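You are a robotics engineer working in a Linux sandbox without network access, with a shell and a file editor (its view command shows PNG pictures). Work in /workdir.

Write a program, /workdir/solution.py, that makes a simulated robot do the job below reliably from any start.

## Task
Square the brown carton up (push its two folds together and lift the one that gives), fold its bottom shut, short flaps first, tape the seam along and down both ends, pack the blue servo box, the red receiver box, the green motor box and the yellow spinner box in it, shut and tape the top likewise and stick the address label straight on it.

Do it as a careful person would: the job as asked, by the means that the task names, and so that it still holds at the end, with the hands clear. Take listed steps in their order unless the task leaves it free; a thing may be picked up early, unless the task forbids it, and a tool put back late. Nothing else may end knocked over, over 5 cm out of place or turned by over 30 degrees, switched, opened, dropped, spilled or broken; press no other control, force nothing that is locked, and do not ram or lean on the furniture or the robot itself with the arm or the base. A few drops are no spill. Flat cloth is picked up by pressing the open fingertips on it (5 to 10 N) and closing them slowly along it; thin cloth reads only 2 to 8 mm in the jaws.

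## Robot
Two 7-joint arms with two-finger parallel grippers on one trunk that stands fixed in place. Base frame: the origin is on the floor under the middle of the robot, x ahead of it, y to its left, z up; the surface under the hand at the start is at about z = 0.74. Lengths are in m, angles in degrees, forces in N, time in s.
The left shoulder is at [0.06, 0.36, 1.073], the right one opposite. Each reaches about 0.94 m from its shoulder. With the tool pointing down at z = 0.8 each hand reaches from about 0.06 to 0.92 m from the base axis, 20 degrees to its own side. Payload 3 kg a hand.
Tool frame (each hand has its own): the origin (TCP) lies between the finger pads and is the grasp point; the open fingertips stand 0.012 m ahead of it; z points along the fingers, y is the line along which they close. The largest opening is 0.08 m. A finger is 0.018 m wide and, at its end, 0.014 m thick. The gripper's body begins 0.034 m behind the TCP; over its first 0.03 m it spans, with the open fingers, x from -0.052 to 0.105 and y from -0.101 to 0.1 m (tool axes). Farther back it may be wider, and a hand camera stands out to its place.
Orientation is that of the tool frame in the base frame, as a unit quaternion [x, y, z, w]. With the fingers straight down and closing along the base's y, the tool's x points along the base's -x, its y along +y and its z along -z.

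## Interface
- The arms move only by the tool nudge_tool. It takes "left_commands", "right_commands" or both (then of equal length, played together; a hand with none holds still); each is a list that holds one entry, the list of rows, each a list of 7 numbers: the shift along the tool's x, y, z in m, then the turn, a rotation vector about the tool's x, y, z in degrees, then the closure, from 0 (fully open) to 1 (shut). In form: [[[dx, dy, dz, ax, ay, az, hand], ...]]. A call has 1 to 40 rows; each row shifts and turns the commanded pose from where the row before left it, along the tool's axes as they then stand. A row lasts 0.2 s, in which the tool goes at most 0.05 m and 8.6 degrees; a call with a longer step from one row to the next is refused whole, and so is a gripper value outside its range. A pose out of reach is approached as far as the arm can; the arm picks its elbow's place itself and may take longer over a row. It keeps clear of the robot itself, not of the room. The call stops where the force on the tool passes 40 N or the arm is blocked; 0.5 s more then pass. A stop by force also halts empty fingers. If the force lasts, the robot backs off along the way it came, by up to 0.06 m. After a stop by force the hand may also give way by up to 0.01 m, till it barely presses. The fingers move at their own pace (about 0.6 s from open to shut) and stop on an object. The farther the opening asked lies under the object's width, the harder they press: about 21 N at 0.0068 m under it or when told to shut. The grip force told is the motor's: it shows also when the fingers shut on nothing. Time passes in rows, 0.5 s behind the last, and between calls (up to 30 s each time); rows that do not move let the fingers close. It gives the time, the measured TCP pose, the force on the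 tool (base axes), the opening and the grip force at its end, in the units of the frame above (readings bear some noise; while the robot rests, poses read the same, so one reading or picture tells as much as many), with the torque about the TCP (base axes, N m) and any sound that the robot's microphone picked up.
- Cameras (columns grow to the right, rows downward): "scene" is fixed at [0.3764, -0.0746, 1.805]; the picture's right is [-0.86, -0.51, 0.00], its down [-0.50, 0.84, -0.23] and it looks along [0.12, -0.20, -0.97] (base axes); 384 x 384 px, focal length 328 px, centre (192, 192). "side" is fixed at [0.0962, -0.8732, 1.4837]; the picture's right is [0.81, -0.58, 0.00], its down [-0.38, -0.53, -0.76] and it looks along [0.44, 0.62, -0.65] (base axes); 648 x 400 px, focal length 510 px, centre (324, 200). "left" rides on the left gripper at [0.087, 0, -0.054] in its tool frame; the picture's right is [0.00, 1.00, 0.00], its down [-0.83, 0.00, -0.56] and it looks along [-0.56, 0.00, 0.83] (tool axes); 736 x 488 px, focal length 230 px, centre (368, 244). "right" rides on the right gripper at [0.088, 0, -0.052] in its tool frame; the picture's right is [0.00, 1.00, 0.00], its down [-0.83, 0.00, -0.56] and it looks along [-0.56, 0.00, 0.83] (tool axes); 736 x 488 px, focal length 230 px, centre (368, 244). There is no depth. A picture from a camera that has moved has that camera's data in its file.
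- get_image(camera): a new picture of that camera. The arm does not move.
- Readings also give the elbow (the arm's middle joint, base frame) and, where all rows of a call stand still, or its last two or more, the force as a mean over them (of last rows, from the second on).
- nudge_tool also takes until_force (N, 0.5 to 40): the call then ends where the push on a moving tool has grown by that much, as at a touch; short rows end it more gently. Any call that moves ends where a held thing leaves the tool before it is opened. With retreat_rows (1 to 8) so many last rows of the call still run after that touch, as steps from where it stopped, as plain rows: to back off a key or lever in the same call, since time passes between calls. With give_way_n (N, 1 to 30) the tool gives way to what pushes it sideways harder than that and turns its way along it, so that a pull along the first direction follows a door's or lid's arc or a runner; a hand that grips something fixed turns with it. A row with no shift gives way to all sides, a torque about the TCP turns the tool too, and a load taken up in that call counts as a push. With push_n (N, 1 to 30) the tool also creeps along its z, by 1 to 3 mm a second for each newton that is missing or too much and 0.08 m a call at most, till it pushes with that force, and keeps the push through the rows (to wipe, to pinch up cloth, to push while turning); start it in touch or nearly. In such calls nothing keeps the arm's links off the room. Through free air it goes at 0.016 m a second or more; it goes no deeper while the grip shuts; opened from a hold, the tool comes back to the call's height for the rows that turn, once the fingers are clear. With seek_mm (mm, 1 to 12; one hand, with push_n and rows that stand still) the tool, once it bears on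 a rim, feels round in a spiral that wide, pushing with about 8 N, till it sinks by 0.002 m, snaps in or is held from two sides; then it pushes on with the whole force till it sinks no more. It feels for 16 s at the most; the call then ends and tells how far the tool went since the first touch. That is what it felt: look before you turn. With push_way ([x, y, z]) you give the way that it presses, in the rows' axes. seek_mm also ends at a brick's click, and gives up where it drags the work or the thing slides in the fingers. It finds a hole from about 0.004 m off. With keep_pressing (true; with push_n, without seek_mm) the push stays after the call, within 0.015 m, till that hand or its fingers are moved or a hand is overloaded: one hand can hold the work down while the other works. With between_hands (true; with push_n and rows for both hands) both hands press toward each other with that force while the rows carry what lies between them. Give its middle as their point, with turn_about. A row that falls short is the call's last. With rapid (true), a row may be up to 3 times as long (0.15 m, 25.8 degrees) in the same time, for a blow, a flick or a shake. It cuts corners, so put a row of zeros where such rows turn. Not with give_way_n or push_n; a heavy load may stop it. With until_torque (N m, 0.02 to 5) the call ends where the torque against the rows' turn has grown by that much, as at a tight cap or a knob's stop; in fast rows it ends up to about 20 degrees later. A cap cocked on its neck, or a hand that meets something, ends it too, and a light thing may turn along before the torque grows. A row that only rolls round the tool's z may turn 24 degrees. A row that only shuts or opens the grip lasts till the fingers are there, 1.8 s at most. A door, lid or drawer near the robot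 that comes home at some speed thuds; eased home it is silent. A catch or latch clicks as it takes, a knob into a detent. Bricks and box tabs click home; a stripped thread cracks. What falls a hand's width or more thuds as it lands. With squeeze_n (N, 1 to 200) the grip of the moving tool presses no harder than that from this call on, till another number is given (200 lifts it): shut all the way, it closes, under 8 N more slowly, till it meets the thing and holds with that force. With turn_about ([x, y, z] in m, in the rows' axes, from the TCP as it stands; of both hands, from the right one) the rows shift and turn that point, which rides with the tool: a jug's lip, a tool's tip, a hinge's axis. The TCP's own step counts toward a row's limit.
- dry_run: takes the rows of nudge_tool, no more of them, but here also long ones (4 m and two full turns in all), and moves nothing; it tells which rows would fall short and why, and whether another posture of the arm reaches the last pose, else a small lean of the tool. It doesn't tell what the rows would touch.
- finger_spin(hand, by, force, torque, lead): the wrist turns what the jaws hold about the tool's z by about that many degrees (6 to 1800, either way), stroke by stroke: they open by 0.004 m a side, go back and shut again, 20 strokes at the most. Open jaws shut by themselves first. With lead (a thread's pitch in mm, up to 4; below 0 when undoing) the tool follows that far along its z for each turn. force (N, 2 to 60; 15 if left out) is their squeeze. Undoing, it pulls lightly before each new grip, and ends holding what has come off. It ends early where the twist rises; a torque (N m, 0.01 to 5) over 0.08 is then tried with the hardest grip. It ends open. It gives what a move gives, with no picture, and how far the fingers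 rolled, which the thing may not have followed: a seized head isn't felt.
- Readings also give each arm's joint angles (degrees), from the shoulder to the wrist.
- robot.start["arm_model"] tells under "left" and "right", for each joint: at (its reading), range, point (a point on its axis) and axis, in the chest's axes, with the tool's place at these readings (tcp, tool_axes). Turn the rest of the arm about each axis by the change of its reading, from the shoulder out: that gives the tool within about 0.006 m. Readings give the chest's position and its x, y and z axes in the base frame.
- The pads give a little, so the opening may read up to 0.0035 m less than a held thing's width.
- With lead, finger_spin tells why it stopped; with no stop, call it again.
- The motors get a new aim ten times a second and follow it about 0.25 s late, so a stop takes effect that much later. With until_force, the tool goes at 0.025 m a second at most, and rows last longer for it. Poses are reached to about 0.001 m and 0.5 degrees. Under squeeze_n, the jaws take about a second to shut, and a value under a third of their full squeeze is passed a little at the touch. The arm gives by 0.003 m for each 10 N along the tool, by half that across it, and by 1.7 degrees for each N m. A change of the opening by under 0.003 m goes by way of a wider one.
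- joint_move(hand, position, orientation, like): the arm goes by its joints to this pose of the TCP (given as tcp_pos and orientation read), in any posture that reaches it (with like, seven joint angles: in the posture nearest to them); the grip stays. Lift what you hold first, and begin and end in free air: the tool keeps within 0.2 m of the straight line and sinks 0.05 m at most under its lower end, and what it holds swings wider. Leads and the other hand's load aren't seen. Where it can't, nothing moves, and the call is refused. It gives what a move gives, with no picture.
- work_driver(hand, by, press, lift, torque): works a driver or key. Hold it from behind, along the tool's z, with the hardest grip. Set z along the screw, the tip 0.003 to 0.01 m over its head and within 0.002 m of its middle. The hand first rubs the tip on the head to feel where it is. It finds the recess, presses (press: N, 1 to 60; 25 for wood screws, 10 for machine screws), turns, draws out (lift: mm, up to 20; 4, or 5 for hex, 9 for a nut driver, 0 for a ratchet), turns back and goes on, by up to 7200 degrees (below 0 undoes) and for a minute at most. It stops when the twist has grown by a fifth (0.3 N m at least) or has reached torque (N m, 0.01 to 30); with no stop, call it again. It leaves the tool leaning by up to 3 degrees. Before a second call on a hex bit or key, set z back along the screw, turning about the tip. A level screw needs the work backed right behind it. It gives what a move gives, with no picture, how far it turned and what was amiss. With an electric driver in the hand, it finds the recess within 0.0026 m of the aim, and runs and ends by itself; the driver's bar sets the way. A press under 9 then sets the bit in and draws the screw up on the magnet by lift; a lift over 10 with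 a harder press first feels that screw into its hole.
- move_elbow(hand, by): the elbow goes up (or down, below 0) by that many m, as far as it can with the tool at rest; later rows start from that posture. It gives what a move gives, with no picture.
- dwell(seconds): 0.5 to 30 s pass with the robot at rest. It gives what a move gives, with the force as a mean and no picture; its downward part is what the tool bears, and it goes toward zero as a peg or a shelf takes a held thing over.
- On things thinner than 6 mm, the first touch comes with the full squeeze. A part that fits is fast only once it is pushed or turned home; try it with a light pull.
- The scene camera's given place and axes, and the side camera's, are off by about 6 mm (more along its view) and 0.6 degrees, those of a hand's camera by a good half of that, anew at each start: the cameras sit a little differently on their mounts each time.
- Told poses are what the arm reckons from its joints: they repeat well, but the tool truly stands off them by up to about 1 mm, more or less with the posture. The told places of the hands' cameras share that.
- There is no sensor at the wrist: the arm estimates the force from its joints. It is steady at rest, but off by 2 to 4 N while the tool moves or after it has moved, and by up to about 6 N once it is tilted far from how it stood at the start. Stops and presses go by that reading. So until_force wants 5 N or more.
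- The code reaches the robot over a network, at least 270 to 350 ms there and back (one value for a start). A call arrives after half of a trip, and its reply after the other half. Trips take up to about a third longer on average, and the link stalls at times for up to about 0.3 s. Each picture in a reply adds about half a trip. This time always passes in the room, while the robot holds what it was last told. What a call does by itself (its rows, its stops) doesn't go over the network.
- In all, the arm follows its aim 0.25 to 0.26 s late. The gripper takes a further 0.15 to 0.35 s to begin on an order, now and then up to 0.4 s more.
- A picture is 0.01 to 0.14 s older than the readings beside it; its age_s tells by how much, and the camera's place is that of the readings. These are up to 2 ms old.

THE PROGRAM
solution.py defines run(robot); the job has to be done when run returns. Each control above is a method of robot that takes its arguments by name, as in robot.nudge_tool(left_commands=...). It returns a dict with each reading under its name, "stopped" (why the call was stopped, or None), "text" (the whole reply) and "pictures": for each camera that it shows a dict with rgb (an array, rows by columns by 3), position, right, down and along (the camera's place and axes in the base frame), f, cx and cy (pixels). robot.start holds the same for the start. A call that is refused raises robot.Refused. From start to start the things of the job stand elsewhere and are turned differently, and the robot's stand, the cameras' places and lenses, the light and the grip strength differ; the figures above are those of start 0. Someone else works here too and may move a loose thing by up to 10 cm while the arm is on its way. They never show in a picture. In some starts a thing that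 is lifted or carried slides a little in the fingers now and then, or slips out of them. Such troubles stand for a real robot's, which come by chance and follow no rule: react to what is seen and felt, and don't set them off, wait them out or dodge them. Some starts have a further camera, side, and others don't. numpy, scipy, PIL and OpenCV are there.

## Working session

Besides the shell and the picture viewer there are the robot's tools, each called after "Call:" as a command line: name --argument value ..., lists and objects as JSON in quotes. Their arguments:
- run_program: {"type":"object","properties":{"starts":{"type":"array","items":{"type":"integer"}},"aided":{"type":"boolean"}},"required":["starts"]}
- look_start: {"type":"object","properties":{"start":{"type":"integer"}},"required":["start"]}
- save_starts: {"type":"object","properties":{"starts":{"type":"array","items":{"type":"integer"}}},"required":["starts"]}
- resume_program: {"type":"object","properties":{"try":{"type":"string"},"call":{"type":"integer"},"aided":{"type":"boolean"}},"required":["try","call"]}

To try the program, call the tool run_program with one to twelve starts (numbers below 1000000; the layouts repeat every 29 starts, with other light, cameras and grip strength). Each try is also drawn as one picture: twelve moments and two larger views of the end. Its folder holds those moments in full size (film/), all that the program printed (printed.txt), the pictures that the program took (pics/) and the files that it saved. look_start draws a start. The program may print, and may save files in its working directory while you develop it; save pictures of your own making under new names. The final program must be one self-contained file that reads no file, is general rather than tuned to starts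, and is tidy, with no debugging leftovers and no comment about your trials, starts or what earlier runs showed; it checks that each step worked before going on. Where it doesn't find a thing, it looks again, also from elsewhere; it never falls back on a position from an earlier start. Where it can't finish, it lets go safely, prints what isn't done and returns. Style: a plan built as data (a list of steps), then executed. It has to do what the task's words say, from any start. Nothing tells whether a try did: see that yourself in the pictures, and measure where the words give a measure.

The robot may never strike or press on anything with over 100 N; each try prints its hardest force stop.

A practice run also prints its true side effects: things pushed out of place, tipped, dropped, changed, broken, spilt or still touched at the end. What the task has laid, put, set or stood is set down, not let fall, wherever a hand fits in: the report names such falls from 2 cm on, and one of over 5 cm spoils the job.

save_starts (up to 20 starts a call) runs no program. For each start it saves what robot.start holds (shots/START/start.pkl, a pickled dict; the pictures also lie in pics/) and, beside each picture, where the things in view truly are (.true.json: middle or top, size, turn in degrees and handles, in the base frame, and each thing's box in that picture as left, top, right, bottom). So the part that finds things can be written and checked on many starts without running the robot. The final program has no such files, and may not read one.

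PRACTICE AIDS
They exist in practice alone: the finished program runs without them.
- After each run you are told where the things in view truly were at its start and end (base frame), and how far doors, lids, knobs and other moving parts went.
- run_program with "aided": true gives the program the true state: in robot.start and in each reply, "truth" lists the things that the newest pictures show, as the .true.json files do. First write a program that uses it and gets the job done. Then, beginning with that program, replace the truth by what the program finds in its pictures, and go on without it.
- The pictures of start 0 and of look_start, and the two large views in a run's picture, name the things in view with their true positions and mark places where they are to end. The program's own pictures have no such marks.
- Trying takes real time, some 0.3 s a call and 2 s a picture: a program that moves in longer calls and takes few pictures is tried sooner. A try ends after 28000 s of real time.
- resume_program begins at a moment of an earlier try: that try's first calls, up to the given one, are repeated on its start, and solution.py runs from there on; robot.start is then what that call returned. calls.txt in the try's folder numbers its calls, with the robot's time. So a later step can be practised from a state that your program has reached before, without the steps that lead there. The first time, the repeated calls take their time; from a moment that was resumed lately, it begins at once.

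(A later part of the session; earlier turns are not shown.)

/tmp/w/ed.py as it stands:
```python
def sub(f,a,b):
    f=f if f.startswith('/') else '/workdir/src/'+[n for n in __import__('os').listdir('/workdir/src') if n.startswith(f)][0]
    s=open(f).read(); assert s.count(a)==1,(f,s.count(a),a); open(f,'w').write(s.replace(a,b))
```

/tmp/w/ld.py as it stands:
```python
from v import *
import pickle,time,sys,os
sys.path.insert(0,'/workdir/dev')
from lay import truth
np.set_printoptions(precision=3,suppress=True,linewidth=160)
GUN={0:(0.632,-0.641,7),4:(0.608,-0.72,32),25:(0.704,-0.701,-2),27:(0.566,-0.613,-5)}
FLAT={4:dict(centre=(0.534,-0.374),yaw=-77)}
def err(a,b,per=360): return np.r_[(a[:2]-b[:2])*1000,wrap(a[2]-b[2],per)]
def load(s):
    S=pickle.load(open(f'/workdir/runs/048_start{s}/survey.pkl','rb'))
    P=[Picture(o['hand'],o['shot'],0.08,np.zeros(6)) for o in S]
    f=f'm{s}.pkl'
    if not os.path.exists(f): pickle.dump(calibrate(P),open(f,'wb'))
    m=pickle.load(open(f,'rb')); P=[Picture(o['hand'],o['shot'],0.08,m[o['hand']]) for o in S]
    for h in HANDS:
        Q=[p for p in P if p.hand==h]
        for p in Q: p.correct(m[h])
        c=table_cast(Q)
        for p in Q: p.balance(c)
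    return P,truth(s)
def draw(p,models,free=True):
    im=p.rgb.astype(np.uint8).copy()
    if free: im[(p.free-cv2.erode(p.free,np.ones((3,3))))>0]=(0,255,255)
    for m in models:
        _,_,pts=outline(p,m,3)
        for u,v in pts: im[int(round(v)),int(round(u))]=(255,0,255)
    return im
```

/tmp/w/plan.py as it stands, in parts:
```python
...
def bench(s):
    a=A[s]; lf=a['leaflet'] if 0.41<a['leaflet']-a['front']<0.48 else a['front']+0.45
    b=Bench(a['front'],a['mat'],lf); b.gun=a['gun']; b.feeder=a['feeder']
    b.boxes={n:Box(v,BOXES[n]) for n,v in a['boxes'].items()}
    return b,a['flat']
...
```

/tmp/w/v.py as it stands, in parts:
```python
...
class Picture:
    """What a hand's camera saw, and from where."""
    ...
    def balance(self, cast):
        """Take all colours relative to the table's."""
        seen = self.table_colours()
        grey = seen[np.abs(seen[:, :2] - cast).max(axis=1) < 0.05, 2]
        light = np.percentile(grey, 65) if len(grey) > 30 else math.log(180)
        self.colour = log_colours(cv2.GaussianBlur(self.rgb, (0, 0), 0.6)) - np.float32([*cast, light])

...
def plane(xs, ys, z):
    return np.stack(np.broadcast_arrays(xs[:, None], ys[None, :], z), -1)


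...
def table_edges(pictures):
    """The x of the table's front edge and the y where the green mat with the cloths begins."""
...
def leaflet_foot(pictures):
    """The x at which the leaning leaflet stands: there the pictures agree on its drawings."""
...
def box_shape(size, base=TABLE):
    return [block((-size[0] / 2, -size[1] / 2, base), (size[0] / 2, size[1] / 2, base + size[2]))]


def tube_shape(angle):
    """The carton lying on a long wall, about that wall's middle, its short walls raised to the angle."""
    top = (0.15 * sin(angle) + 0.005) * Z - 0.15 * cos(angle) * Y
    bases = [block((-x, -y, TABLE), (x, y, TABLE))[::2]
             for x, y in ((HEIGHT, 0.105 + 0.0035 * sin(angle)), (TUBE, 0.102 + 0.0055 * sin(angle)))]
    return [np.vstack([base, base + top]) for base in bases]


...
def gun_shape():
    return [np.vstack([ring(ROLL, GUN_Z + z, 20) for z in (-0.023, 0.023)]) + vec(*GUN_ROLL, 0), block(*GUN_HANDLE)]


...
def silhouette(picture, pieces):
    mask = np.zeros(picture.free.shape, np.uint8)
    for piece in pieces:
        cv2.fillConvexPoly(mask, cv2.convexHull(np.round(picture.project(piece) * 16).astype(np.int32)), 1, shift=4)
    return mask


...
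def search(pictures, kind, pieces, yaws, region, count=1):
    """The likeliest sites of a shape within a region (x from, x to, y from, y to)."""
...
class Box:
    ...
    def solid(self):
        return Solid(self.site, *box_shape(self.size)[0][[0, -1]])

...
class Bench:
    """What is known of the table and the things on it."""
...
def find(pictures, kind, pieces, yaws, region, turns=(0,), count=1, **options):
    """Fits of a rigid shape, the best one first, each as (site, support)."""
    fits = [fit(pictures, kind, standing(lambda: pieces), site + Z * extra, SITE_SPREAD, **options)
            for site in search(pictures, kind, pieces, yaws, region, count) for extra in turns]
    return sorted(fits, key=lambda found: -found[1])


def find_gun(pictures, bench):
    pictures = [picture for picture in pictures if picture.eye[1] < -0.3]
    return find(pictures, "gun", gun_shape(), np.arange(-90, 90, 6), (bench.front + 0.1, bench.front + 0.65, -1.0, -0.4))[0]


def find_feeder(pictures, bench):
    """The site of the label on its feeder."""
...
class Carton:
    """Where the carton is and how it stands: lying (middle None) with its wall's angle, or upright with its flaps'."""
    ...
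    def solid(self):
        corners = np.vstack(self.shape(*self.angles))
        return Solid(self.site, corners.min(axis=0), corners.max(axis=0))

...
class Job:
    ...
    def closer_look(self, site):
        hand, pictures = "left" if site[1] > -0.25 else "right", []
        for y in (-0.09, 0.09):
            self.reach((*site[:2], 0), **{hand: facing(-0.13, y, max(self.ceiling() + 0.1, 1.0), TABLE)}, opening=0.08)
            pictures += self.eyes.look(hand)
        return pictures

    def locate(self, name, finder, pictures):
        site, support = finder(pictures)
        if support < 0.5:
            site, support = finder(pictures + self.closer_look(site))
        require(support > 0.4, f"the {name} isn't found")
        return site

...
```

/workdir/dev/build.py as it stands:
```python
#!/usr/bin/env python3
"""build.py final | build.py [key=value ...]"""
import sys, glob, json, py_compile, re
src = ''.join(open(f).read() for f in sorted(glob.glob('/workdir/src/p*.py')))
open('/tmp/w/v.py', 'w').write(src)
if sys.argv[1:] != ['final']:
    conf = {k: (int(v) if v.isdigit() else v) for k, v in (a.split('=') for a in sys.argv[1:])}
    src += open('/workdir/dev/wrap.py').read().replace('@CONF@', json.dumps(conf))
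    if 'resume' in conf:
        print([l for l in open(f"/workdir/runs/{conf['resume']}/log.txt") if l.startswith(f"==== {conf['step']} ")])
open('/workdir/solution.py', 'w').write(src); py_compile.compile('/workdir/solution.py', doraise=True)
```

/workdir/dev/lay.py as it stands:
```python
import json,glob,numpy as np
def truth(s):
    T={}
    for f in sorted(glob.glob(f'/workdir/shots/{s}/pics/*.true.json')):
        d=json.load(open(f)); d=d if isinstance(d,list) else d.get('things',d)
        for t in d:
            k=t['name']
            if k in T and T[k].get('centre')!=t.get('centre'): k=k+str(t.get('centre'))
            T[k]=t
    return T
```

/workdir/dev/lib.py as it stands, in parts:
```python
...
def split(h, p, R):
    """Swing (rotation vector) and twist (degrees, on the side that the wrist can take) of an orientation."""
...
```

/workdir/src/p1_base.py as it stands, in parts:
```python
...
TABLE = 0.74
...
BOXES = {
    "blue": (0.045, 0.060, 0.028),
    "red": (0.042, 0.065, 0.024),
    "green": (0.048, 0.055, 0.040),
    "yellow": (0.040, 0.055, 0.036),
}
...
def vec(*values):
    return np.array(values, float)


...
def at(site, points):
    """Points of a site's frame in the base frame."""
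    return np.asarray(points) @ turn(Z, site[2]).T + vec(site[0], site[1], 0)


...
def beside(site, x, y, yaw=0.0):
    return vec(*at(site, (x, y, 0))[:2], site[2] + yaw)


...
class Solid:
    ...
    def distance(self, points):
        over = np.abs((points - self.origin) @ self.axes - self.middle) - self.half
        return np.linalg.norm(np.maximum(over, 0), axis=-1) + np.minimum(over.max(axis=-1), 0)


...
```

Call:
run_program --starts '[10,0,7]' --aided true

```text
start 10: the program ran to its end; ended at 33 s after 16 calls; force stops 0; side effects: none; picture: runs/049_start10/film.png
truly, at the start (base frame, m): brown carton middle [0.538, -0.269, 0.742], turned -90.0 degrees; blue servo box middle [0.733, -0.023, 0.754], turned -156.0 degrees; brown carton inside top [0.494, -0.269, 0.818], turned -90.0 degrees; red receiver box middle [0.469, -0.076, 0.752], turned -161.0 degrees; green motor box middle [0.393, -0.022, 0.76], turned -1.0 degrees; yellow spinner box middle [0.595, -0.012, 0.758], turned 171.0 degrees; address label middle [0.743, -0.144, 0.815], turned -90.0 degrees; brown carton back bottom flap middle [0.449, -0.419, 0.751], turned to 0.0 degrees (shut 90.0, open 0.0); brown carton back wall middle [0.538, -0.419, 0.751], turned to 178.0 degrees (shut 90.0, open 0.0); brown carton back top flap middle [0.627, -0.419, 0.751], turned to 0.0 degrees (shut 90.0, open 0.0); grey sock middle [0.705, 0.126, 0.771], its own corners (two of the hem, then the upper outer ends) [[0.659, 0.146, 0.743], [0.695, 0.106, 0.754], [0.713, 0.134, 0.741], [0.73, 0.181, 0.742]], the middle of its top edge [0.713, 0.139, 0.83], 22% lying open; red tape gun middle [0.582, -0.66, 0.769], turned 10.0 degrees; grey sock middle [0.561, 0.13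, 0.769], its own corners (two of the hem, then the upper outer ends) [[0.535, 0.095, 0.745], [0.59, 0.147, 0.749], [0.548, 0.166, 0.75], [0.593, 0.171, 0.75]], the middle of its top edge [0.559, 0.091, 0.775], 21% lying open; brown carton front bottom flap middle [0.449, -0.269, 0.742], turned to 0.0 degrees (shut 90.0, open 0.0); brown carton left bottom flap middle [0.453, -0.239, 0.748], turned to 0.0 degrees (shut 90.0, open 0.0); brown carton left wall middle [0.538, -0.239, 0.748], turned to 2.0 degrees (shut 90.0, open 0.0)
truly, at the end (base frame, m): brown carton middle [0.538, -0.269, 0.742], turned -90.0 degrees; blue servo box middle [0.733, -0.023, 0.754], turned -156.0 degrees; brown carton inside top [0.494, -0.269, 0.818], turned -90.0 degrees; red receiver box middle [0.469, -0.076, 0.752], turned -161.0 degrees; green motor box middle [0.393, -0.022, 0.76], turned -1.0 degrees; yellow spinner box middle [0.595, -0.012, 0.758], turned 171.0 degrees; address label middle [0.743, -0.144, 0.815], turned -90.0 degrees; red tape gun middle [0.582, -0.66, 0.769], turned 10.0 degrees; brown carton right bottom flap middle [0.453, -0.449, 0.744], turned to -0.0 degrees (shut 90.0, open 0.0); brown carton right wall middle [0.538, -0.449, 0.744], turned to 2.0 degrees (shut 90.0, open 0.0); brown carton back bottom flap middle [0.449, -0.419, 0.751], turned to 0.0 degrees (shut 90.0, open 0.0); brown carton back wall middle [0.538, -0.419, 0.751], turned to 178.0 degrees (shut 90.0, open 0.0); brown carton right top flap middle [0.623, -0.449, 0.744], turned to -0.0 degrees (shut 90.0, open 0.0); glider kit middle [0.668, -0.874, 0.775], turned 2.0 degrees; brown carton back top flap middle [0.627, -0.419, 0.751], turned to 0.0 degrees (shut 90.0, open 0.0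); yellow polishing cloth middle [0.383, 0.151, 0.763], its own corners [[0.462, 0.175, 0.743], [0.442, 0.101, 0.75], [0.401, 0.096, 0.741], [0.357, 0.234, 0.742]], 22% lying open
truly, parts that move: brown carton back bottom flap turns from 90 (shut) to 0 (open) degrees: 0 at the start, 0 to 0 on the way, 0 at the end; brown carton back wall turns from 90 (shut) to 0 (open) degrees: 178 at the start, 178 to 178 on the way, 178 at the end; brown carton back top flap turns from 90 (shut) to 0 (open) degrees: 0 at the start, 0 to 0 on the way, 0 at the end; brown carton front bottom flap turns from 90 (shut) to 0 (open) degrees: 0 at the start, 0 to 0 on the way, 0 at the end; brown carton left bottom flap turns from 90 (shut) to 0 (open) degrees: 0 at the start, 0 to 0 on the way, 0 at the end; brown carton left wall turns from 90 (shut) to 0 (open) degrees: 2 at the start, 2 to 2 on the way, 2 at the end; brown carton right wall turns from 90 (shut) to 0 (open) degrees: 2 at the start, 2 to 2 on the way, 2 at the end; brown carton right bottom flap turns from 90 (shut) to 0 (open) degrees: -0 at the start, -0 to -0 on the way, -0 at the end
While trying to find the things: the red box isn't found
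FAILED at 0 call 16

start 0: the program ran to its end; ended at 32 s after 16 calls; force stops 0; side effects: none; picture: runs/049_start0/film.png
truly, at the start (base frame, m): brown carton middle [0.53, -0.314, 0.742], turned -112.0 degrees; blue servo box middle [0.617, 0.014, 0.754], turned -11.0 degrees; brown carton inside top [0.488, -0.297, 0.818], turned -112.0 degrees; red receiver box middle [0.419, -0.001, 0.752], turned -63.0 degrees; green motor box middle [0.431, -0.121, 0.76], turned -125.0 degrees; yellow spinner box middle [0.526, -0.017, 0.758], turned 164.0 degrees; address label middle [0.74, -0.131, 0.815], turned -69.0 degrees; grey sock middle [0.561, 0.13, 0.769], its own corners (two of the hem, then the upper outer ends) [[0.535, 0.095, 0.745], [0.59, 0.147, 0.749], [0.548, 0.166, 0.75], [0.593, 0.171, 0.75]], the middle of its top edge [0.559, 0.091, 0.775], 21% lying open; grey sock middle [0.705, 0.126, 0.771], its own corners (two of the hem, then the upper outer ends) [[0.659, 0.146, 0.743], [0.695, 0.106, 0.754], [0.713, 0.134, 0.741], [0.73, 0.181, 0.742]], the middle of its top edge [0.713, 0.139, 0.83], 22% lying open; brown carton back wall middle [0.474, -0.453, 0.751], turned to 178.0 degrees (shut 90.0, open 0.0); brown carton right wall middle [0.463, -0.481, 0.744], turned to 2.0 degrees (shut 90.0, open 0.0); brown carton back bottom flap middle [0.391, -0.42, 0.751], turned to 0.0 degrees (shut 90.0, open 0.0); brown carton back top flap middle [0.556, -0.486, 0.751], turned to 0.0 degrees (shut 90.0, open 0.0); brown carton right bottom flap middle [0.384, -0.449, 0.744], turned to -0.0 degrees (shut 90.0, open 0.0); brown carton right top flap middle [0.541, -0.513, 0.744], turned to -0.0 degrees (shut 90.0, open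 0.0); label feeder middle [0.764, -0.122, 0.777], turned -69.0 degrees
truly, at the end (base frame, m): brown carton middle [0.53, -0.314, 0.742], turned -112.0 degrees; blue servo box middle [0.617, 0.014, 0.754], turned -11.0 degrees; brown carton inside top [0.488, -0.297, 0.818], turned -112.0 degrees; red receiver box middle [0.419, -0.001, 0.752], turned -63.0 degrees; green motor box middle [0.431, -0.121, 0.76], turned -125.0 degrees; yellow spinner box middle [0.526, -0.017, 0.758], turned 164.0 degrees; address label middle [0.74, -0.131, 0.815], turned -69.0 degrees; red tape gun middle [0.632, -0.641, 0.769], turned 7.0 degrees; brown carton right top flap middle [0.541, -0.513, 0.744], turned to -0.0 degrees (shut 90.0, open 0.0); brown carton back top flap middle [0.556, -0.486, 0.751], turned to 0.0 degrees (shut 90.0, open 0.0); brown carton right wall middle [0.463, -0.481, 0.744], turned to 2.0 degrees (shut 90.0, open 0.0); brown carton back wall middle [0.474, -0.453, 0.751], turned to 178.0 degrees (shut 90.0, open 0.0); brown carton right bottom flap middle [0.384, -0.449, 0.744], turned to -0.0 degrees (shut 90.0, open 0.0); brown carton back bottom flap middle [0.391, -0.42, 0.751], turned to 0.0 degrees (shut 90.0, open 0.0); glider kit middle [0.668, -0.874, 0.775], turned 2.0 degrees; brown carton front top flap middle [0.612, -0.347, 0.742], turned to 0.0 degrees (shut 90.0, open 0.0)
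truly, parts that move: brown carton back wall turns from 90 (shut) to 0 (open) degrees: 178 at the start, 178 to 178 on the way, 178 at the end; brown carton right wall turns from 90 (shut) to 0 (open) degrees: 2 at the start, 2 to 2 on the way, 2 at the end; brown carton back bottom flap turns from 90 (shut) to 0 (open) degrees: 0 at the start, 0 to 0 on the way, 0 at the end; brown carton back top flap turns from 90 (shut) to 0 (open) degrees: 0 at the start, 0 to 0 on the way, 0 at the end; brown carton right bottom flap turns from 90 (shut) to 0 (open) degrees: -0 at the start, -0 to -0 on the way, -0 at the end; brown carton right top flap turns from 90 (shut) to 0 (open) degrees: -0 at the start, -0 to -0 on the way, -0 at the end; brown carton front top flap turns from 90 (shut) to 0 (open) degrees: 0 at the start, 0 to 0 on the way, 0 at the end
While trying to find the things: the red box isn't found
FAILED at 0 call 16

start 7: the program ran to its end; ended at 33 s after 16 calls; force stops 0; side effects: none; picture: runs/049_start7/film.png
truly, at the start (base frame, m): brown carton middle [0.644, -0.255, 0.742], turned -90.0 degrees; blue servo box middle [0.529, -0.099, 0.754], turned -178.0 degrees; brown carton inside top [0.599, -0.255, 0.818], turned -90.0 degrees; red receiver box middle [0.519, -0.002, 0.752], turned -108.0 degrees; green motor box middle [0.653, -0.062, 0.76], turned -146.0 degrees; yellow spinner box middle [0.764, 0.034, 0.758], turned 168.0 degrees; address label middle [0.829, -0.089, 0.815], turned -83.0 degrees; brown carton back bottom flap middle [0.554, -0.405, 0.751], turned to 0.0 degrees (shut 90.0, open 0.0); grey sock middle [0.661, 0.13, 0.769], its own corners (two of the hem, then the upper outer ends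) [[0.635, 0.095, 0.745], [0.69, 0.147, 0.749], [0.648, 0.166, 0.75], [0.693, 0.171, 0.75]], the middle of its top edge [0.659, 0.091, 0.775], 21% lying open; brown carton front bottom flap middle [0.555, -0.255, 0.742], turned to 0.0 degrees (shut 90.0, open 0.0); brown carton left bottom flap middle [0.559, -0.225, 0.748], turned to 0.0 degrees (shut 90.0, open 0.0); brown carton back wall middle [0.643, -0.405, 0.751], turned to 178.0 degrees (shut 90.0, open 0.0); grey sock middle [0.805, 0.126, 0.771], its own corners (two of the hem, then the upper outer ends) [[0.759, 0.146, 0.743], [0.795, 0.106, 0.754], [0.813, 0.134, 0.741], [0.83, 0.181, 0.742]], the middle of its top edge [0.813, 0.139, 0.83], 22% lying open; brown carton left wall middle [0.644, -0.225, 0.748], turned to 2.0 degrees (shut 90.0, open 0.0); brown carton back top flap middle [0.732, -0.405, 0.751], turned to 0.0 degrees (shut 90.0, open 0.0); yellow polishing cloth middle [0.483, 0.151, 0.763], its own corners [[0.562, 0.175, 0.743], [0.542, 0.101, 0.75], [0.501, 0.096, 0.741], [0.457, 0.234, 0.742]], 22% lying open
truly, at the end (base frame, m): brown carton middle [0.644, -0.255, 0.742], turned -90.0 degrees; blue servo box middle [0.529, -0.099, 0.754], turned -178.0 degrees; brown carton inside top [0.599, -0.255, 0.818], turned -90.0 degrees; red receiver box middle [0.519, -0.002, 0.752], turned -108.0 degrees; green motor box middle [0.653, -0.062, 0.76], turned -146.0 degrees; yellow spinner box middle [0.764, 0.034, 0.758], turned 168.0 degrees; address label middle [0.829, -0.089, 0.815], turned -83.0 degrees; red tape gun middle [0.72, -0.646, 0.769], turned 16.0 degrees; brown carton right wall middle [0.643, -0.435, 0.744], turned to 2.0 degrees (shut 90.0, open 0.0); brown carton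 right bottom flap middle [0.558, -0.435, 0.744], turned to -0.0 degrees (shut 90.0, open 0.0); brown carton back wall middle [0.643, -0.405, 0.751], turned to 178.0 degrees (shut 90.0, open 0.0); brown carton right top flap middle [0.728, -0.435, 0.744], turned to -0.0 degrees (shut 90.0, open 0.0); glider kit middle [0.768, -0.874, 0.775], turned 2.0 degrees; brown carton back bottom flap middle [0.554, -0.405, 0.751], turned to 0.0 degrees (shut 90.0, open 0.0); brown carton back top flap middle [0.732, -0.405, 0.751], turned to 0.0 degrees (shut 90.0, open 0.0); yellow polishing cloth middle [0.483, 0.151, 0.763], its own corners [[0.562, 0.175, 0.743], [0.542, 0.101, 0.75], [0.501, 0.096, 0.741], [0.457, 0.234, 0.742]], 22% lying open
truly, parts that move: brown carton back bottom flap turns from 90 (shut) to 0 (open) degrees: 0 at the start, 0 to 0 on the way, 0 at the end; brown carton front bottom flap turns from 90 (shut) to 0 (open) degrees: 0 at the start, 0 to 0 on the way, 0 at the end; brown carton left bottom flap turns from 90 (shut) to 0 (open) degrees: 0 at the start, 0 to 0 on the way, 0 at the end; brown carton back wall turns from 90 (shut) to 0 (open) degrees: 178 at the start, 178 to 178 on the way, 178 at the end; brown carton left wall turns from 90 (shut) to 0 (open) degrees: 2 at the start, 2 to 2 on the way, 2 at the end; brown carton back top flap turns from 90 (shut) to 0 (open) degrees: 0 at the start, 0 to 0 on the way, 0 at the end; brown carton right bottom flap turns from 90 (shut) to 0 (open) degrees: -0 at the start, -0 to -0 on the way, -0 at the end; brown carton right wall turns from 90 (shut) to 0 (open) degrees: 2 at the start, 2 to 2 on the way, 2 at the end
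While trying to find the things: the red box isn't found
FAILED at 0 call 16
```

```bash
cd /tmp/w; python3 - <<'E'
from ed import sub
sub('p1','0.033, 0.002])','0.033, 0.008])')
sub('p2','''def search(pictures, kind, pieces, yaws, region, count=1):
    """The likeliest sites of a shape within a region (x from, x to, y from, y to)."""''','''def search(pictures, kind, pieces, yaws, region, count=1, solids=()):
    """The likeliest sites of a shape within a region (x from, x to, y from, y to), away from the solids."""''')
sub('p2','''    sites = []
    for _ in range(count):''','''    for solid in solids:
        scores *= solid.distance(plane(xs[border:-border], ys[border:-border], TABLE + 0.015)) > 0.015
    sites = []
    for _ in range(count):''')
sub('p5','''def find(pictures, kind, pieces, yaws, region, turns=(0,), count=1, **options):''','''def find(pictures, kind, pieces, yaws, region, turns=(0,), count=1, solids=(), **options):''')
sub('p5','region, count) for extra','region, count, solids) for extra')
sub('p5','''def find_box(pictures, name, size, region):
    return find(pictures, name, box_shape(size), np.arange(0, 180, 15), region, range(0, 180, 30), 2, reaches=(6, 4, 3, 3))[0]''','''def find_flat(pictures, bench):
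    return find(pictures, "card", tube_shape(2), np.arange(-90, 90, 6), bench.area())[0]


def find_box(pictures, bench, name, size):
    return find(pictures, name, box_shape(size), np.arange(0, 180, 15), bench.area(), range(0, 180, 30), 2,
                bench.fixtures(), reaches=(6, 4, 3, 3))[0]''')
sub('p4','''    def fixtures(self, gun=True):''','''    def area(self):
        return self.front, self.front + 0.52, self.mat - 0.85, self.mat - 0.015

    def fixtures(self, gun=True):''')
sub('p6','''        region = (bench.front, bench.front + 0.52, bench.mat - 0.8, bench.mat - 0.015)
''','')
sub('p6','''            site = self.locate("carton", lambda seen: find(seen, "card", tube_shape(2), np.arange(-90, 90, 6), region)[0], pictures)
            self.carton = Carton(site, None, [2])
        bench.gun = self.locate("tape gun", lambda seen: find_gun(seen, bench), pictures)''','''            self.carton = Carton(self.locate("carton", pictures, find_flat), None, [2])
        bench.gun = self.locate("tape gun", pictures, find_gun)''')
sub('p6','''self.locate("label", lambda seen: find_feeder(seen, bench), pictures)''','''self.locate("label", pictures, find_feeder)''')
sub('p6','''self.locate(f"{name} box", lambda seen: find_box(seen, name, size, region), pictures)''','''self.locate(f"{name} box", pictures, find_box, name, size)''')
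sub('p6','''    def locate(self, name, finder, pictures):
        site, support = finder(pictures)
        if support < 0.5:
            site, support = finder(pictures + self.closer_look(site))''','''    def locate(self, name, pictures, finder, *details):
        site, support = finder(pictures, self.bench, *details)
        if support < 0.5:
            site, support = finder(pictures + self.closer_look(site), self.bench, *details)''')
E
/workdir/dev/build.py override=1 attempts=1; cat >> ld.py <<'E'
def shots(run):
    import glob
    d=glob.glob(f'/workdir/runs/{run}*')[0]
    D=pickle.load(open(d+'/shots.pkl','rb')); out=[]
    for s in D['shots']:
        sh={**s['shot'],'rgb':cv2.imdecode(s['shot']['rgb'],cv2.IMREAD_COLOR)}
        p=Picture(s['hand'],sh,s['reading'][s['hand']+'_width'],D['mounts'][s['hand']]); p.balance(D['casts'][s['hand']]); p.meta=s; out.append(p)
    return out
def thing(T,name): return next((t for t in T or [] if t['name'].startswith(name)),None)
E
cat > sv4.py <<'E'
from ld import *
for run in sys.argv[1:]:
    P=shots(run)[:8]; T=truth(int(run.split('start')[1])%29); t0=time.time()
    b=Bench(*table_edges(P),leaflet_foot(P)); o=f'{run} {b.front:.3f} {b.mat:.3f} {b.leaflet:.3f}'
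    f=lambda n,e,q:f' |{n} {e[0]:.0f},{e[1]:.0f},{e[2]:.0f} q{q:.2f}'
    t=T.get('brown carton'); v,q=find_flat(P,b)
    if t: o+=f('flat',err(v,vec(*t['centre'][:2],t['yaw']+90)),q)
    b.gun,q=find_gun(P,b); t=next((t for p in P if (t:=thing(p.meta['truth'],'red tape gun'))),None)
    o+=f('gun',err(b.gun,beside((*t['centre'][:2],t['yaw']),0.1415,-0.0505)) if t else (0,0,0),q)
    t=T['address label']; b.feeder,q=find_feeder(P,b); o+=f('feed',err(b.feeder,vec(*t['centre'][:2],t['yaw']+90)),q)
    for n,d in BOXES.items():
        t=[v for k,v in T.items() if k.startswith(n) and k.endswith('box')][0]
        v,q=find_box(P,b,n,d); o+=f(n[0],err(v,vec(*t['centre'][:2],t['yaw']),180),q)
    print(o,f'{time.time()-t0:.1f}s')
E
python3 sv4.py 049_start10 049_start0 049_start7
```

```text
049_start10 0.348 0.068 0.808 |flat -1,-0,-0 q0.76 |gun 0,1,0 q0.78 |feed -1,0,-0 q0.83 |b -0,0,-0 q0.83 |r 66,-633,-76 q0.20 |g -0,1,-0 q0.95 |y -0,1,2 q0.70 2.4s
049_start0 0.346 0.066 0.832 |flat -1,-1,0 q0.74 |gun 0,1,0 q0.87 |feed -0,-1,0 q0.86 |b -0,-1,-0 q0.97 |r 150,-694,-19 q0.18 |g 0,-1,-3 q0.74 |y -0,0,-2 q0.61 2.5s
049_start7 0.452 0.076 0.928 |flat -0,-1,-0 q0.78 |gun 1,-4,-1 q0.83 |feed 2,-1,-1 q0.91 |b 0,0,-0 q0.99 |r 98,-718,14 q0.20 |g 2,-0,-1 q0.96 |y 2,-1,-0 q0.83 2.4s
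```

```bash
cd /tmp/w; python3 - <<'E'
from ed import sub
sub('p2','''def search(pictures, kind, pieces, yaws, region, count=1, solids=()):
    """The likeliest sites of a shape within a region (x from, x to, y from, y to), away from the solids."""''','''def search(pictures, kind, pieces, yaws, region, count=1):
    """The likeliest sites of a shape within a region (x from, x to, y from, y to)."""''')
sub('p2','''    for solid in solids:
        scores *= solid.distance(plane(xs[border:-border], ys[border:-border], TABLE + 0.015)) > 0.015
''','')
sub('p5','count=1, solids=(), **options','count=1, **options')
sub('p5','region, count, solids) for extra','region, count) for extra')
sub('p5','''    return find(pictures, name, box_shape(size), np.arange(0, 180, 15), bench.area(), range(0, 180, 30), 2,
                bench.fixtures(), reaches=(6, 4, 3, 3))[0]''','''    for picture in pictures:
        picture.hide([at(bench.gun, piece) for piece in gun_shape()])
    return find(pictures, name, box_shape(size), np.arange(0, 180, 15), bench.area(), range(0, 180, 30), 3, reaches=(6, 4, 3, 3))[0]''')
sub('p2','''    def project(self, points):''','''    def hide(self, pieces):
        """Leave out what these pieces cover."""
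        self.free &= 1 - cv2.dilate(silhouette(self, pieces), np.ones((7, 7)))

    def project(self, points):''')
E
/workdir/dev/build.py override=1 attempts=1; python3 sv4.py 049_start10 049_start0 049_start7
```

```text
049_start10 0.348 0.068 0.808 |flat -1,-0,-0 q0.76 |gun 0,1,0 q0.78 |feed -1,0,-0 q0.83 |b -0,0,-0 q0.83 |r -0,0,0 q0.81 |g -0,1,-0 q0.95 |y -0,1,2 q0.70 2.6s
049_start0 0.346 0.066 0.832 |flat -1,-1,0 q0.74 |gun 0,1,0 q0.87 |feed -0,-1,0 q0.86 |b -0,-1,-0 q0.97 |r -0,-0,-1 q0.79 |g 0,-1,-3 q0.74 |y -0,0,-2 q0.61 2.6s
049_start7 0.452 0.076 0.928 |flat -0,-1,-0 q0.78 |gun 1,-4,-1 q0.83 |feed 2,-1,-1 q0.91 |b 0,0,-0 q0.99 |r 1,0,-0 q0.86 |g 2,-0,-1 q0.96 |y 2,-1,-0 q0.83 2.8s
```

Call:
run_program --starts '[10,0]' --aided true

```text
start 10: the program ran to its end; ended at 104 s after 41 calls; force stops 0; side effects: none; picture: runs/050_start10/film.png
truly, at the start (base frame, m): brown carton middle [0.538, -0.269, 0.742], turned -90.0 degrees; blue servo box middle [0.733, -0.023, 0.754], turned -156.0 degrees; brown carton inside top [0.494, -0.269, 0.818], turned -90.0 degrees; red receiver box middle [0.469, -0.076, 0.752], turned -161.0 degrees; green motor box middle [0.393, -0.022, 0.76], turned -1.0 degrees; yellow spinner box middle [0.595, -0.012, 0.758], turned 171.0 degrees; address label middle [0.743, -0.144, 0.815], turned -90.0 degrees; brown carton back bottom flap middle [0.449, -0.419, 0.751], turned to 0.0 degrees (shut 90.0, open 0.0); brown carton back wall middle [0.538, -0.419, 0.751], turned to 178.0 degrees (shut 90.0, open 0.0); brown carton back top flap middle [0.627, -0.419, 0.751], turned to 0.0 degrees (shut 90.0, open 0.0); grey sock middle [0.705, 0.126, 0.771], its own corners (two of the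 hem, then the upper outer ends) [[0.659, 0.146, 0.743], [0.695, 0.106, 0.754], [0.713, 0.134, 0.741], [0.73, 0.181, 0.742]], the middle of its top edge [0.713, 0.139, 0.83], 22% lying open; red tape gun middle [0.582, -0.66, 0.769], turned 10.0 degrees; grey sock middle [0.561, 0.13, 0.769], its own corners (two of the hem, then the upper outer ends) [[0.535, 0.095, 0.745], [0.59, 0.147, 0.749], [0.548, 0.166, 0.75], [0.593, 0.171, 0.75]], the middle of its top edge [0.559, 0.091, 0.775], 21% lying open; brown carton front bottom flap middle [0.449, -0.269, 0.742], turned to 0.0 degrees (shut 90.0, open 0.0); brown carton left bottom flap middle [0.453, -0.239, 0.748], turned to 0.0 degrees (shut 90.0, open 0.0); brown carton left wall middle [0.538, -0.239, 0.748], turned to 2.0 degrees (shut 90.0, open 0.0)
truly, at the end (base frame, m): brown carton middle [0.508, -0.264, 0.742], turned -99.0 degrees; blue servo box middle [0.733, -0.023, 0.754], turned -156.0 degrees; brown carton inside top [0.464, -0.257, 0.818], turned -99.0 degrees; red receiver box middle [0.469, -0.076, 0.752], turned -161.0 degrees; green motor box middle [0.393, -0.022, 0.76], turned -1.0 degrees; yellow spinner box middle [0.595, -0.012, 0.758], turned 171.0 degrees; address label middle [0.743, -0.144, 0.815], turned -90.0 degrees; brown carton back wall middle [0.488, -0.391, 0.822], turned to 149.4 degrees (shut 90.0, open 0.0); brown carton back bottom flap middle [0.4, -0.378, 0.822], turned to 0.0 degrees (shut 90.0, open 0.0); brown carton back top flap middle [0.575, -0.405, 0.822], turned to 0.0 degrees (shut 90.0, open 0.0); brown carton right wall middle [0.481, -0.433, 0.78], turned to 30.6 degrees (shut 90.0, open 0.0); brown carton left wall middle [0.514, -0.223, 0.784],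 turned to 30.6 degrees (shut 90.0, open 0.0); brown carton right bottom flap middle [0.397, -0.419, 0.78], turned to -0.0 degrees (shut 90.0, open 0.0); brown carton left top flap middle [0.598, -0.236, 0.784], turned to 0.0 degrees (shut 90.0, open 0.0); brown carton right top flap middle [0.565, -0.446, 0.78], turned to -0.0 degrees (shut 90.0, open 0.0); brown carton left bottom flap middle [0.43, -0.21, 0.784], turned to 0.0 degrees (shut 90.0, open 0.0)
truly, parts that move: brown carton back bottom flap turns from 90 (shut) to 0 (open) degrees: 0 at the start, 0 to 0 on the way, 0 at the end; brown carton back wall turns from 90 (shut) to 0 (open) degrees: 178 at the start, 98.3 to 178 on the way, 149.4 at the end; brown carton back top flap turns from 90 (shut) to 0 (open) degrees: 0 at the start, 0 to 0 on the way, 0 at the end; brown carton front bottom flap turns from 90 (shut) to 0 (open) degrees: 0 at the start, 0 to 0.1 on the way, 0.1 at the end; brown carton left bottom flap turns from 90 (shut) to 0 (open) degrees: 0 at the start, 0 to 0 on the way, 0 at the end; brown carton left wall turns from 90 (shut) to 0 (open) degrees: 2 at the start, 2 to 81.7 on the way, 30.6 at the end; brown carton right wall turns from 90 (shut) to 0 (open) degrees: 2 at the start, 2 to 81.7 on the way, 30.6 at the end; brown carton right bottom flap turns from 90 (shut) to 0 (open) degrees: -0 at the start, -0 to -0 on the way, -0 at the end
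While trying to square the carton up: the carton isn't square
FAILED at 3 call 41

start 0: the program ran to its end; ended at 128 s after 52 calls; force stops 0; side effects: none; picture: runs/050_start0/film.png
truly, at the start (base frame, m): brown carton middle [0.53, -0.314, 0.742], turned -112.0 degrees; blue servo box middle [0.617, 0.014, 0.754], turned -11.0 degrees; brown carton inside top [0.488, -0.297, 0.818], turned -112.0 degrees; red receiver box middle [0.419, -0.001, 0.752], turned -63.0 degrees; green motor box middle [0.431, -0.121, 0.76], turned -125.0 degrees; yellow spinner box middle [0.526, -0.017, 0.758], turned 164.0 degrees; address label middle [0.74, -0.131, 0.815], turned -69.0 degrees; grey sock middle [0.561, 0.13, 0.769], its own corners (two of the hem, then the upper outer ends) [[0.535, 0.095, 0.745], [0.59, 0.147, 0.749], [0.548, 0.166, 0.75], [0.593, 0.171, 0.75]], the middle of its top edge [0.559, 0.091, 0.775], 21% lying open; grey sock middle [0.705, 0.126, 0.771], its own corners (two of the hem, then the upper outer ends) [[0.659, 0.146, 0.743], [0.695, 0.106, 0.754], [0.713, 0.134, 0.741], [0.73, 0.181, 0.742]], the middle of its top edge [0.713, 0.139, 0.83], 22% lying open; brown carton back wall middle [0.474, -0.453, 0.751], turned to 178.0 degrees (shut 90.0, open 0.0); brown carton right wall middle [0.463, -0.481, 0.744], turned to 2.0 degrees (shut 90.0, open 0.0); brown carton back bottom flap middle [0.391, -0.42, 0.751], turned to 0.0 degrees (shut 90.0, open 0.0); brown carton back top flap middle [0.556, -0.486, 0.751], turned to 0.0 degrees (shut 90.0, open 0.0); brown carton right bottom flap middle [0.384, -0.449, 0.744], turned to -0.0 degrees (shut 90.0, open 0.0); brown carton right top flap middle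 [0.541, -0.513, 0.744], turned to -0.0 degrees (shut 90.0, open 0.0); label feeder middle [0.764, -0.122, 0.777], turned -69.0 degrees
truly, at the end (base frame, m): blue servo box middle [0.617, 0.014, 0.754], turned -11.0 degrees; brown carton inside top [0.478, -0.28, 0.818], turned -100.0 degrees; red receiver box middle [0.419, -0.001, 0.752], turned -63.0 degrees; green motor box middle [0.695, -0.016, 0.76], turned 180.0 degrees; yellow spinner box middle [0.526, -0.017, 0.758], turned 164.0 degrees; address label middle [0.74, -0.131, 0.815], turned -69.0 degrees; brown carton back wall middle [0.499, -0.415, 0.823], turned to 149.1 degrees (shut 90.0, open 0.0); brown carton back bottom flap middle [0.412, -0.399, 0.823], turned to 0.0 degrees (shut 90.0, open 0.0); brown carton back top flap middle [0.586, -0.431, 0.823], turned to 0.0 degrees (shut 90.0, open 0.0); brown carton right wall middle [0.492, -0.456, 0.781], turned to 30.9 degrees (shut 90.0, open 0.0); brown carton left wall middle [0.529, -0.247, 0.784], turned to 30.9 degrees (shut 90.0, open 0.0); brown carton right bottom flap middle [0.408, -0.441, 0.78], turned to -0.0 degrees (shut 90.0, open 0.0); brown carton left top flap middle [0.613, -0.262, 0.784], turned to 0.0 degrees (shut 90.0, open 0.0); brown carton left bottom flap middle [0.446, -0.232, 0.784], turned to 0.0 degrees (shut 90.0, open 0.0); brown carton right top flap middle [0.575, -0.471, 0.78], turned to -0.0 degrees (shut 90.0, open 0.0); brown carton front top flap middle [0.609, -0.304, 0.742], turned to 0.1 degrees (shut 90.0, open 0.0)
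truly, parts that move: brown carton back wall turns from 90 (shut) to 0 (open) degrees: 178 at the start, 98.5 to 178 on the way, 149.1 at the end; brown carton right wall turns from 90 (shut) to 0 (open) degrees: 2 at the start, 2 to 81.5 on the way, 30.9 at the end; brown carton back bottom flap turns from 90 (shut) to 0 (open) degrees: 0 at the start, 0 to 0 on the way, 0 at the end; brown carton back top flap turns from 90 (shut) to 0 (open) degrees: 0 at the start, 0 to 0 on the way, 0 at the end; brown carton right bottom flap turns from 90 (shut) to 0 (open) degrees: -0 at the start, -0 to -0 on the way, -0 at the end; brown carton right top flap turns from 90 (shut) to 0 (open) degrees: -0 at the start, -0 to -0 on the way, -0 at the end; brown carton front top flap turns from 90 (shut) to 0 (open) degrees: 0 at the start, 0 to 0.1 on the way, 0.1 at the end; brown carton left bottom flap turns from 90 (shut) to 0 (open) degrees: 0 at the start, 0 to 0 on the way, 0 at the end
While trying to square the carton up: the carton isn't square
FAILED at 3 call 52
```

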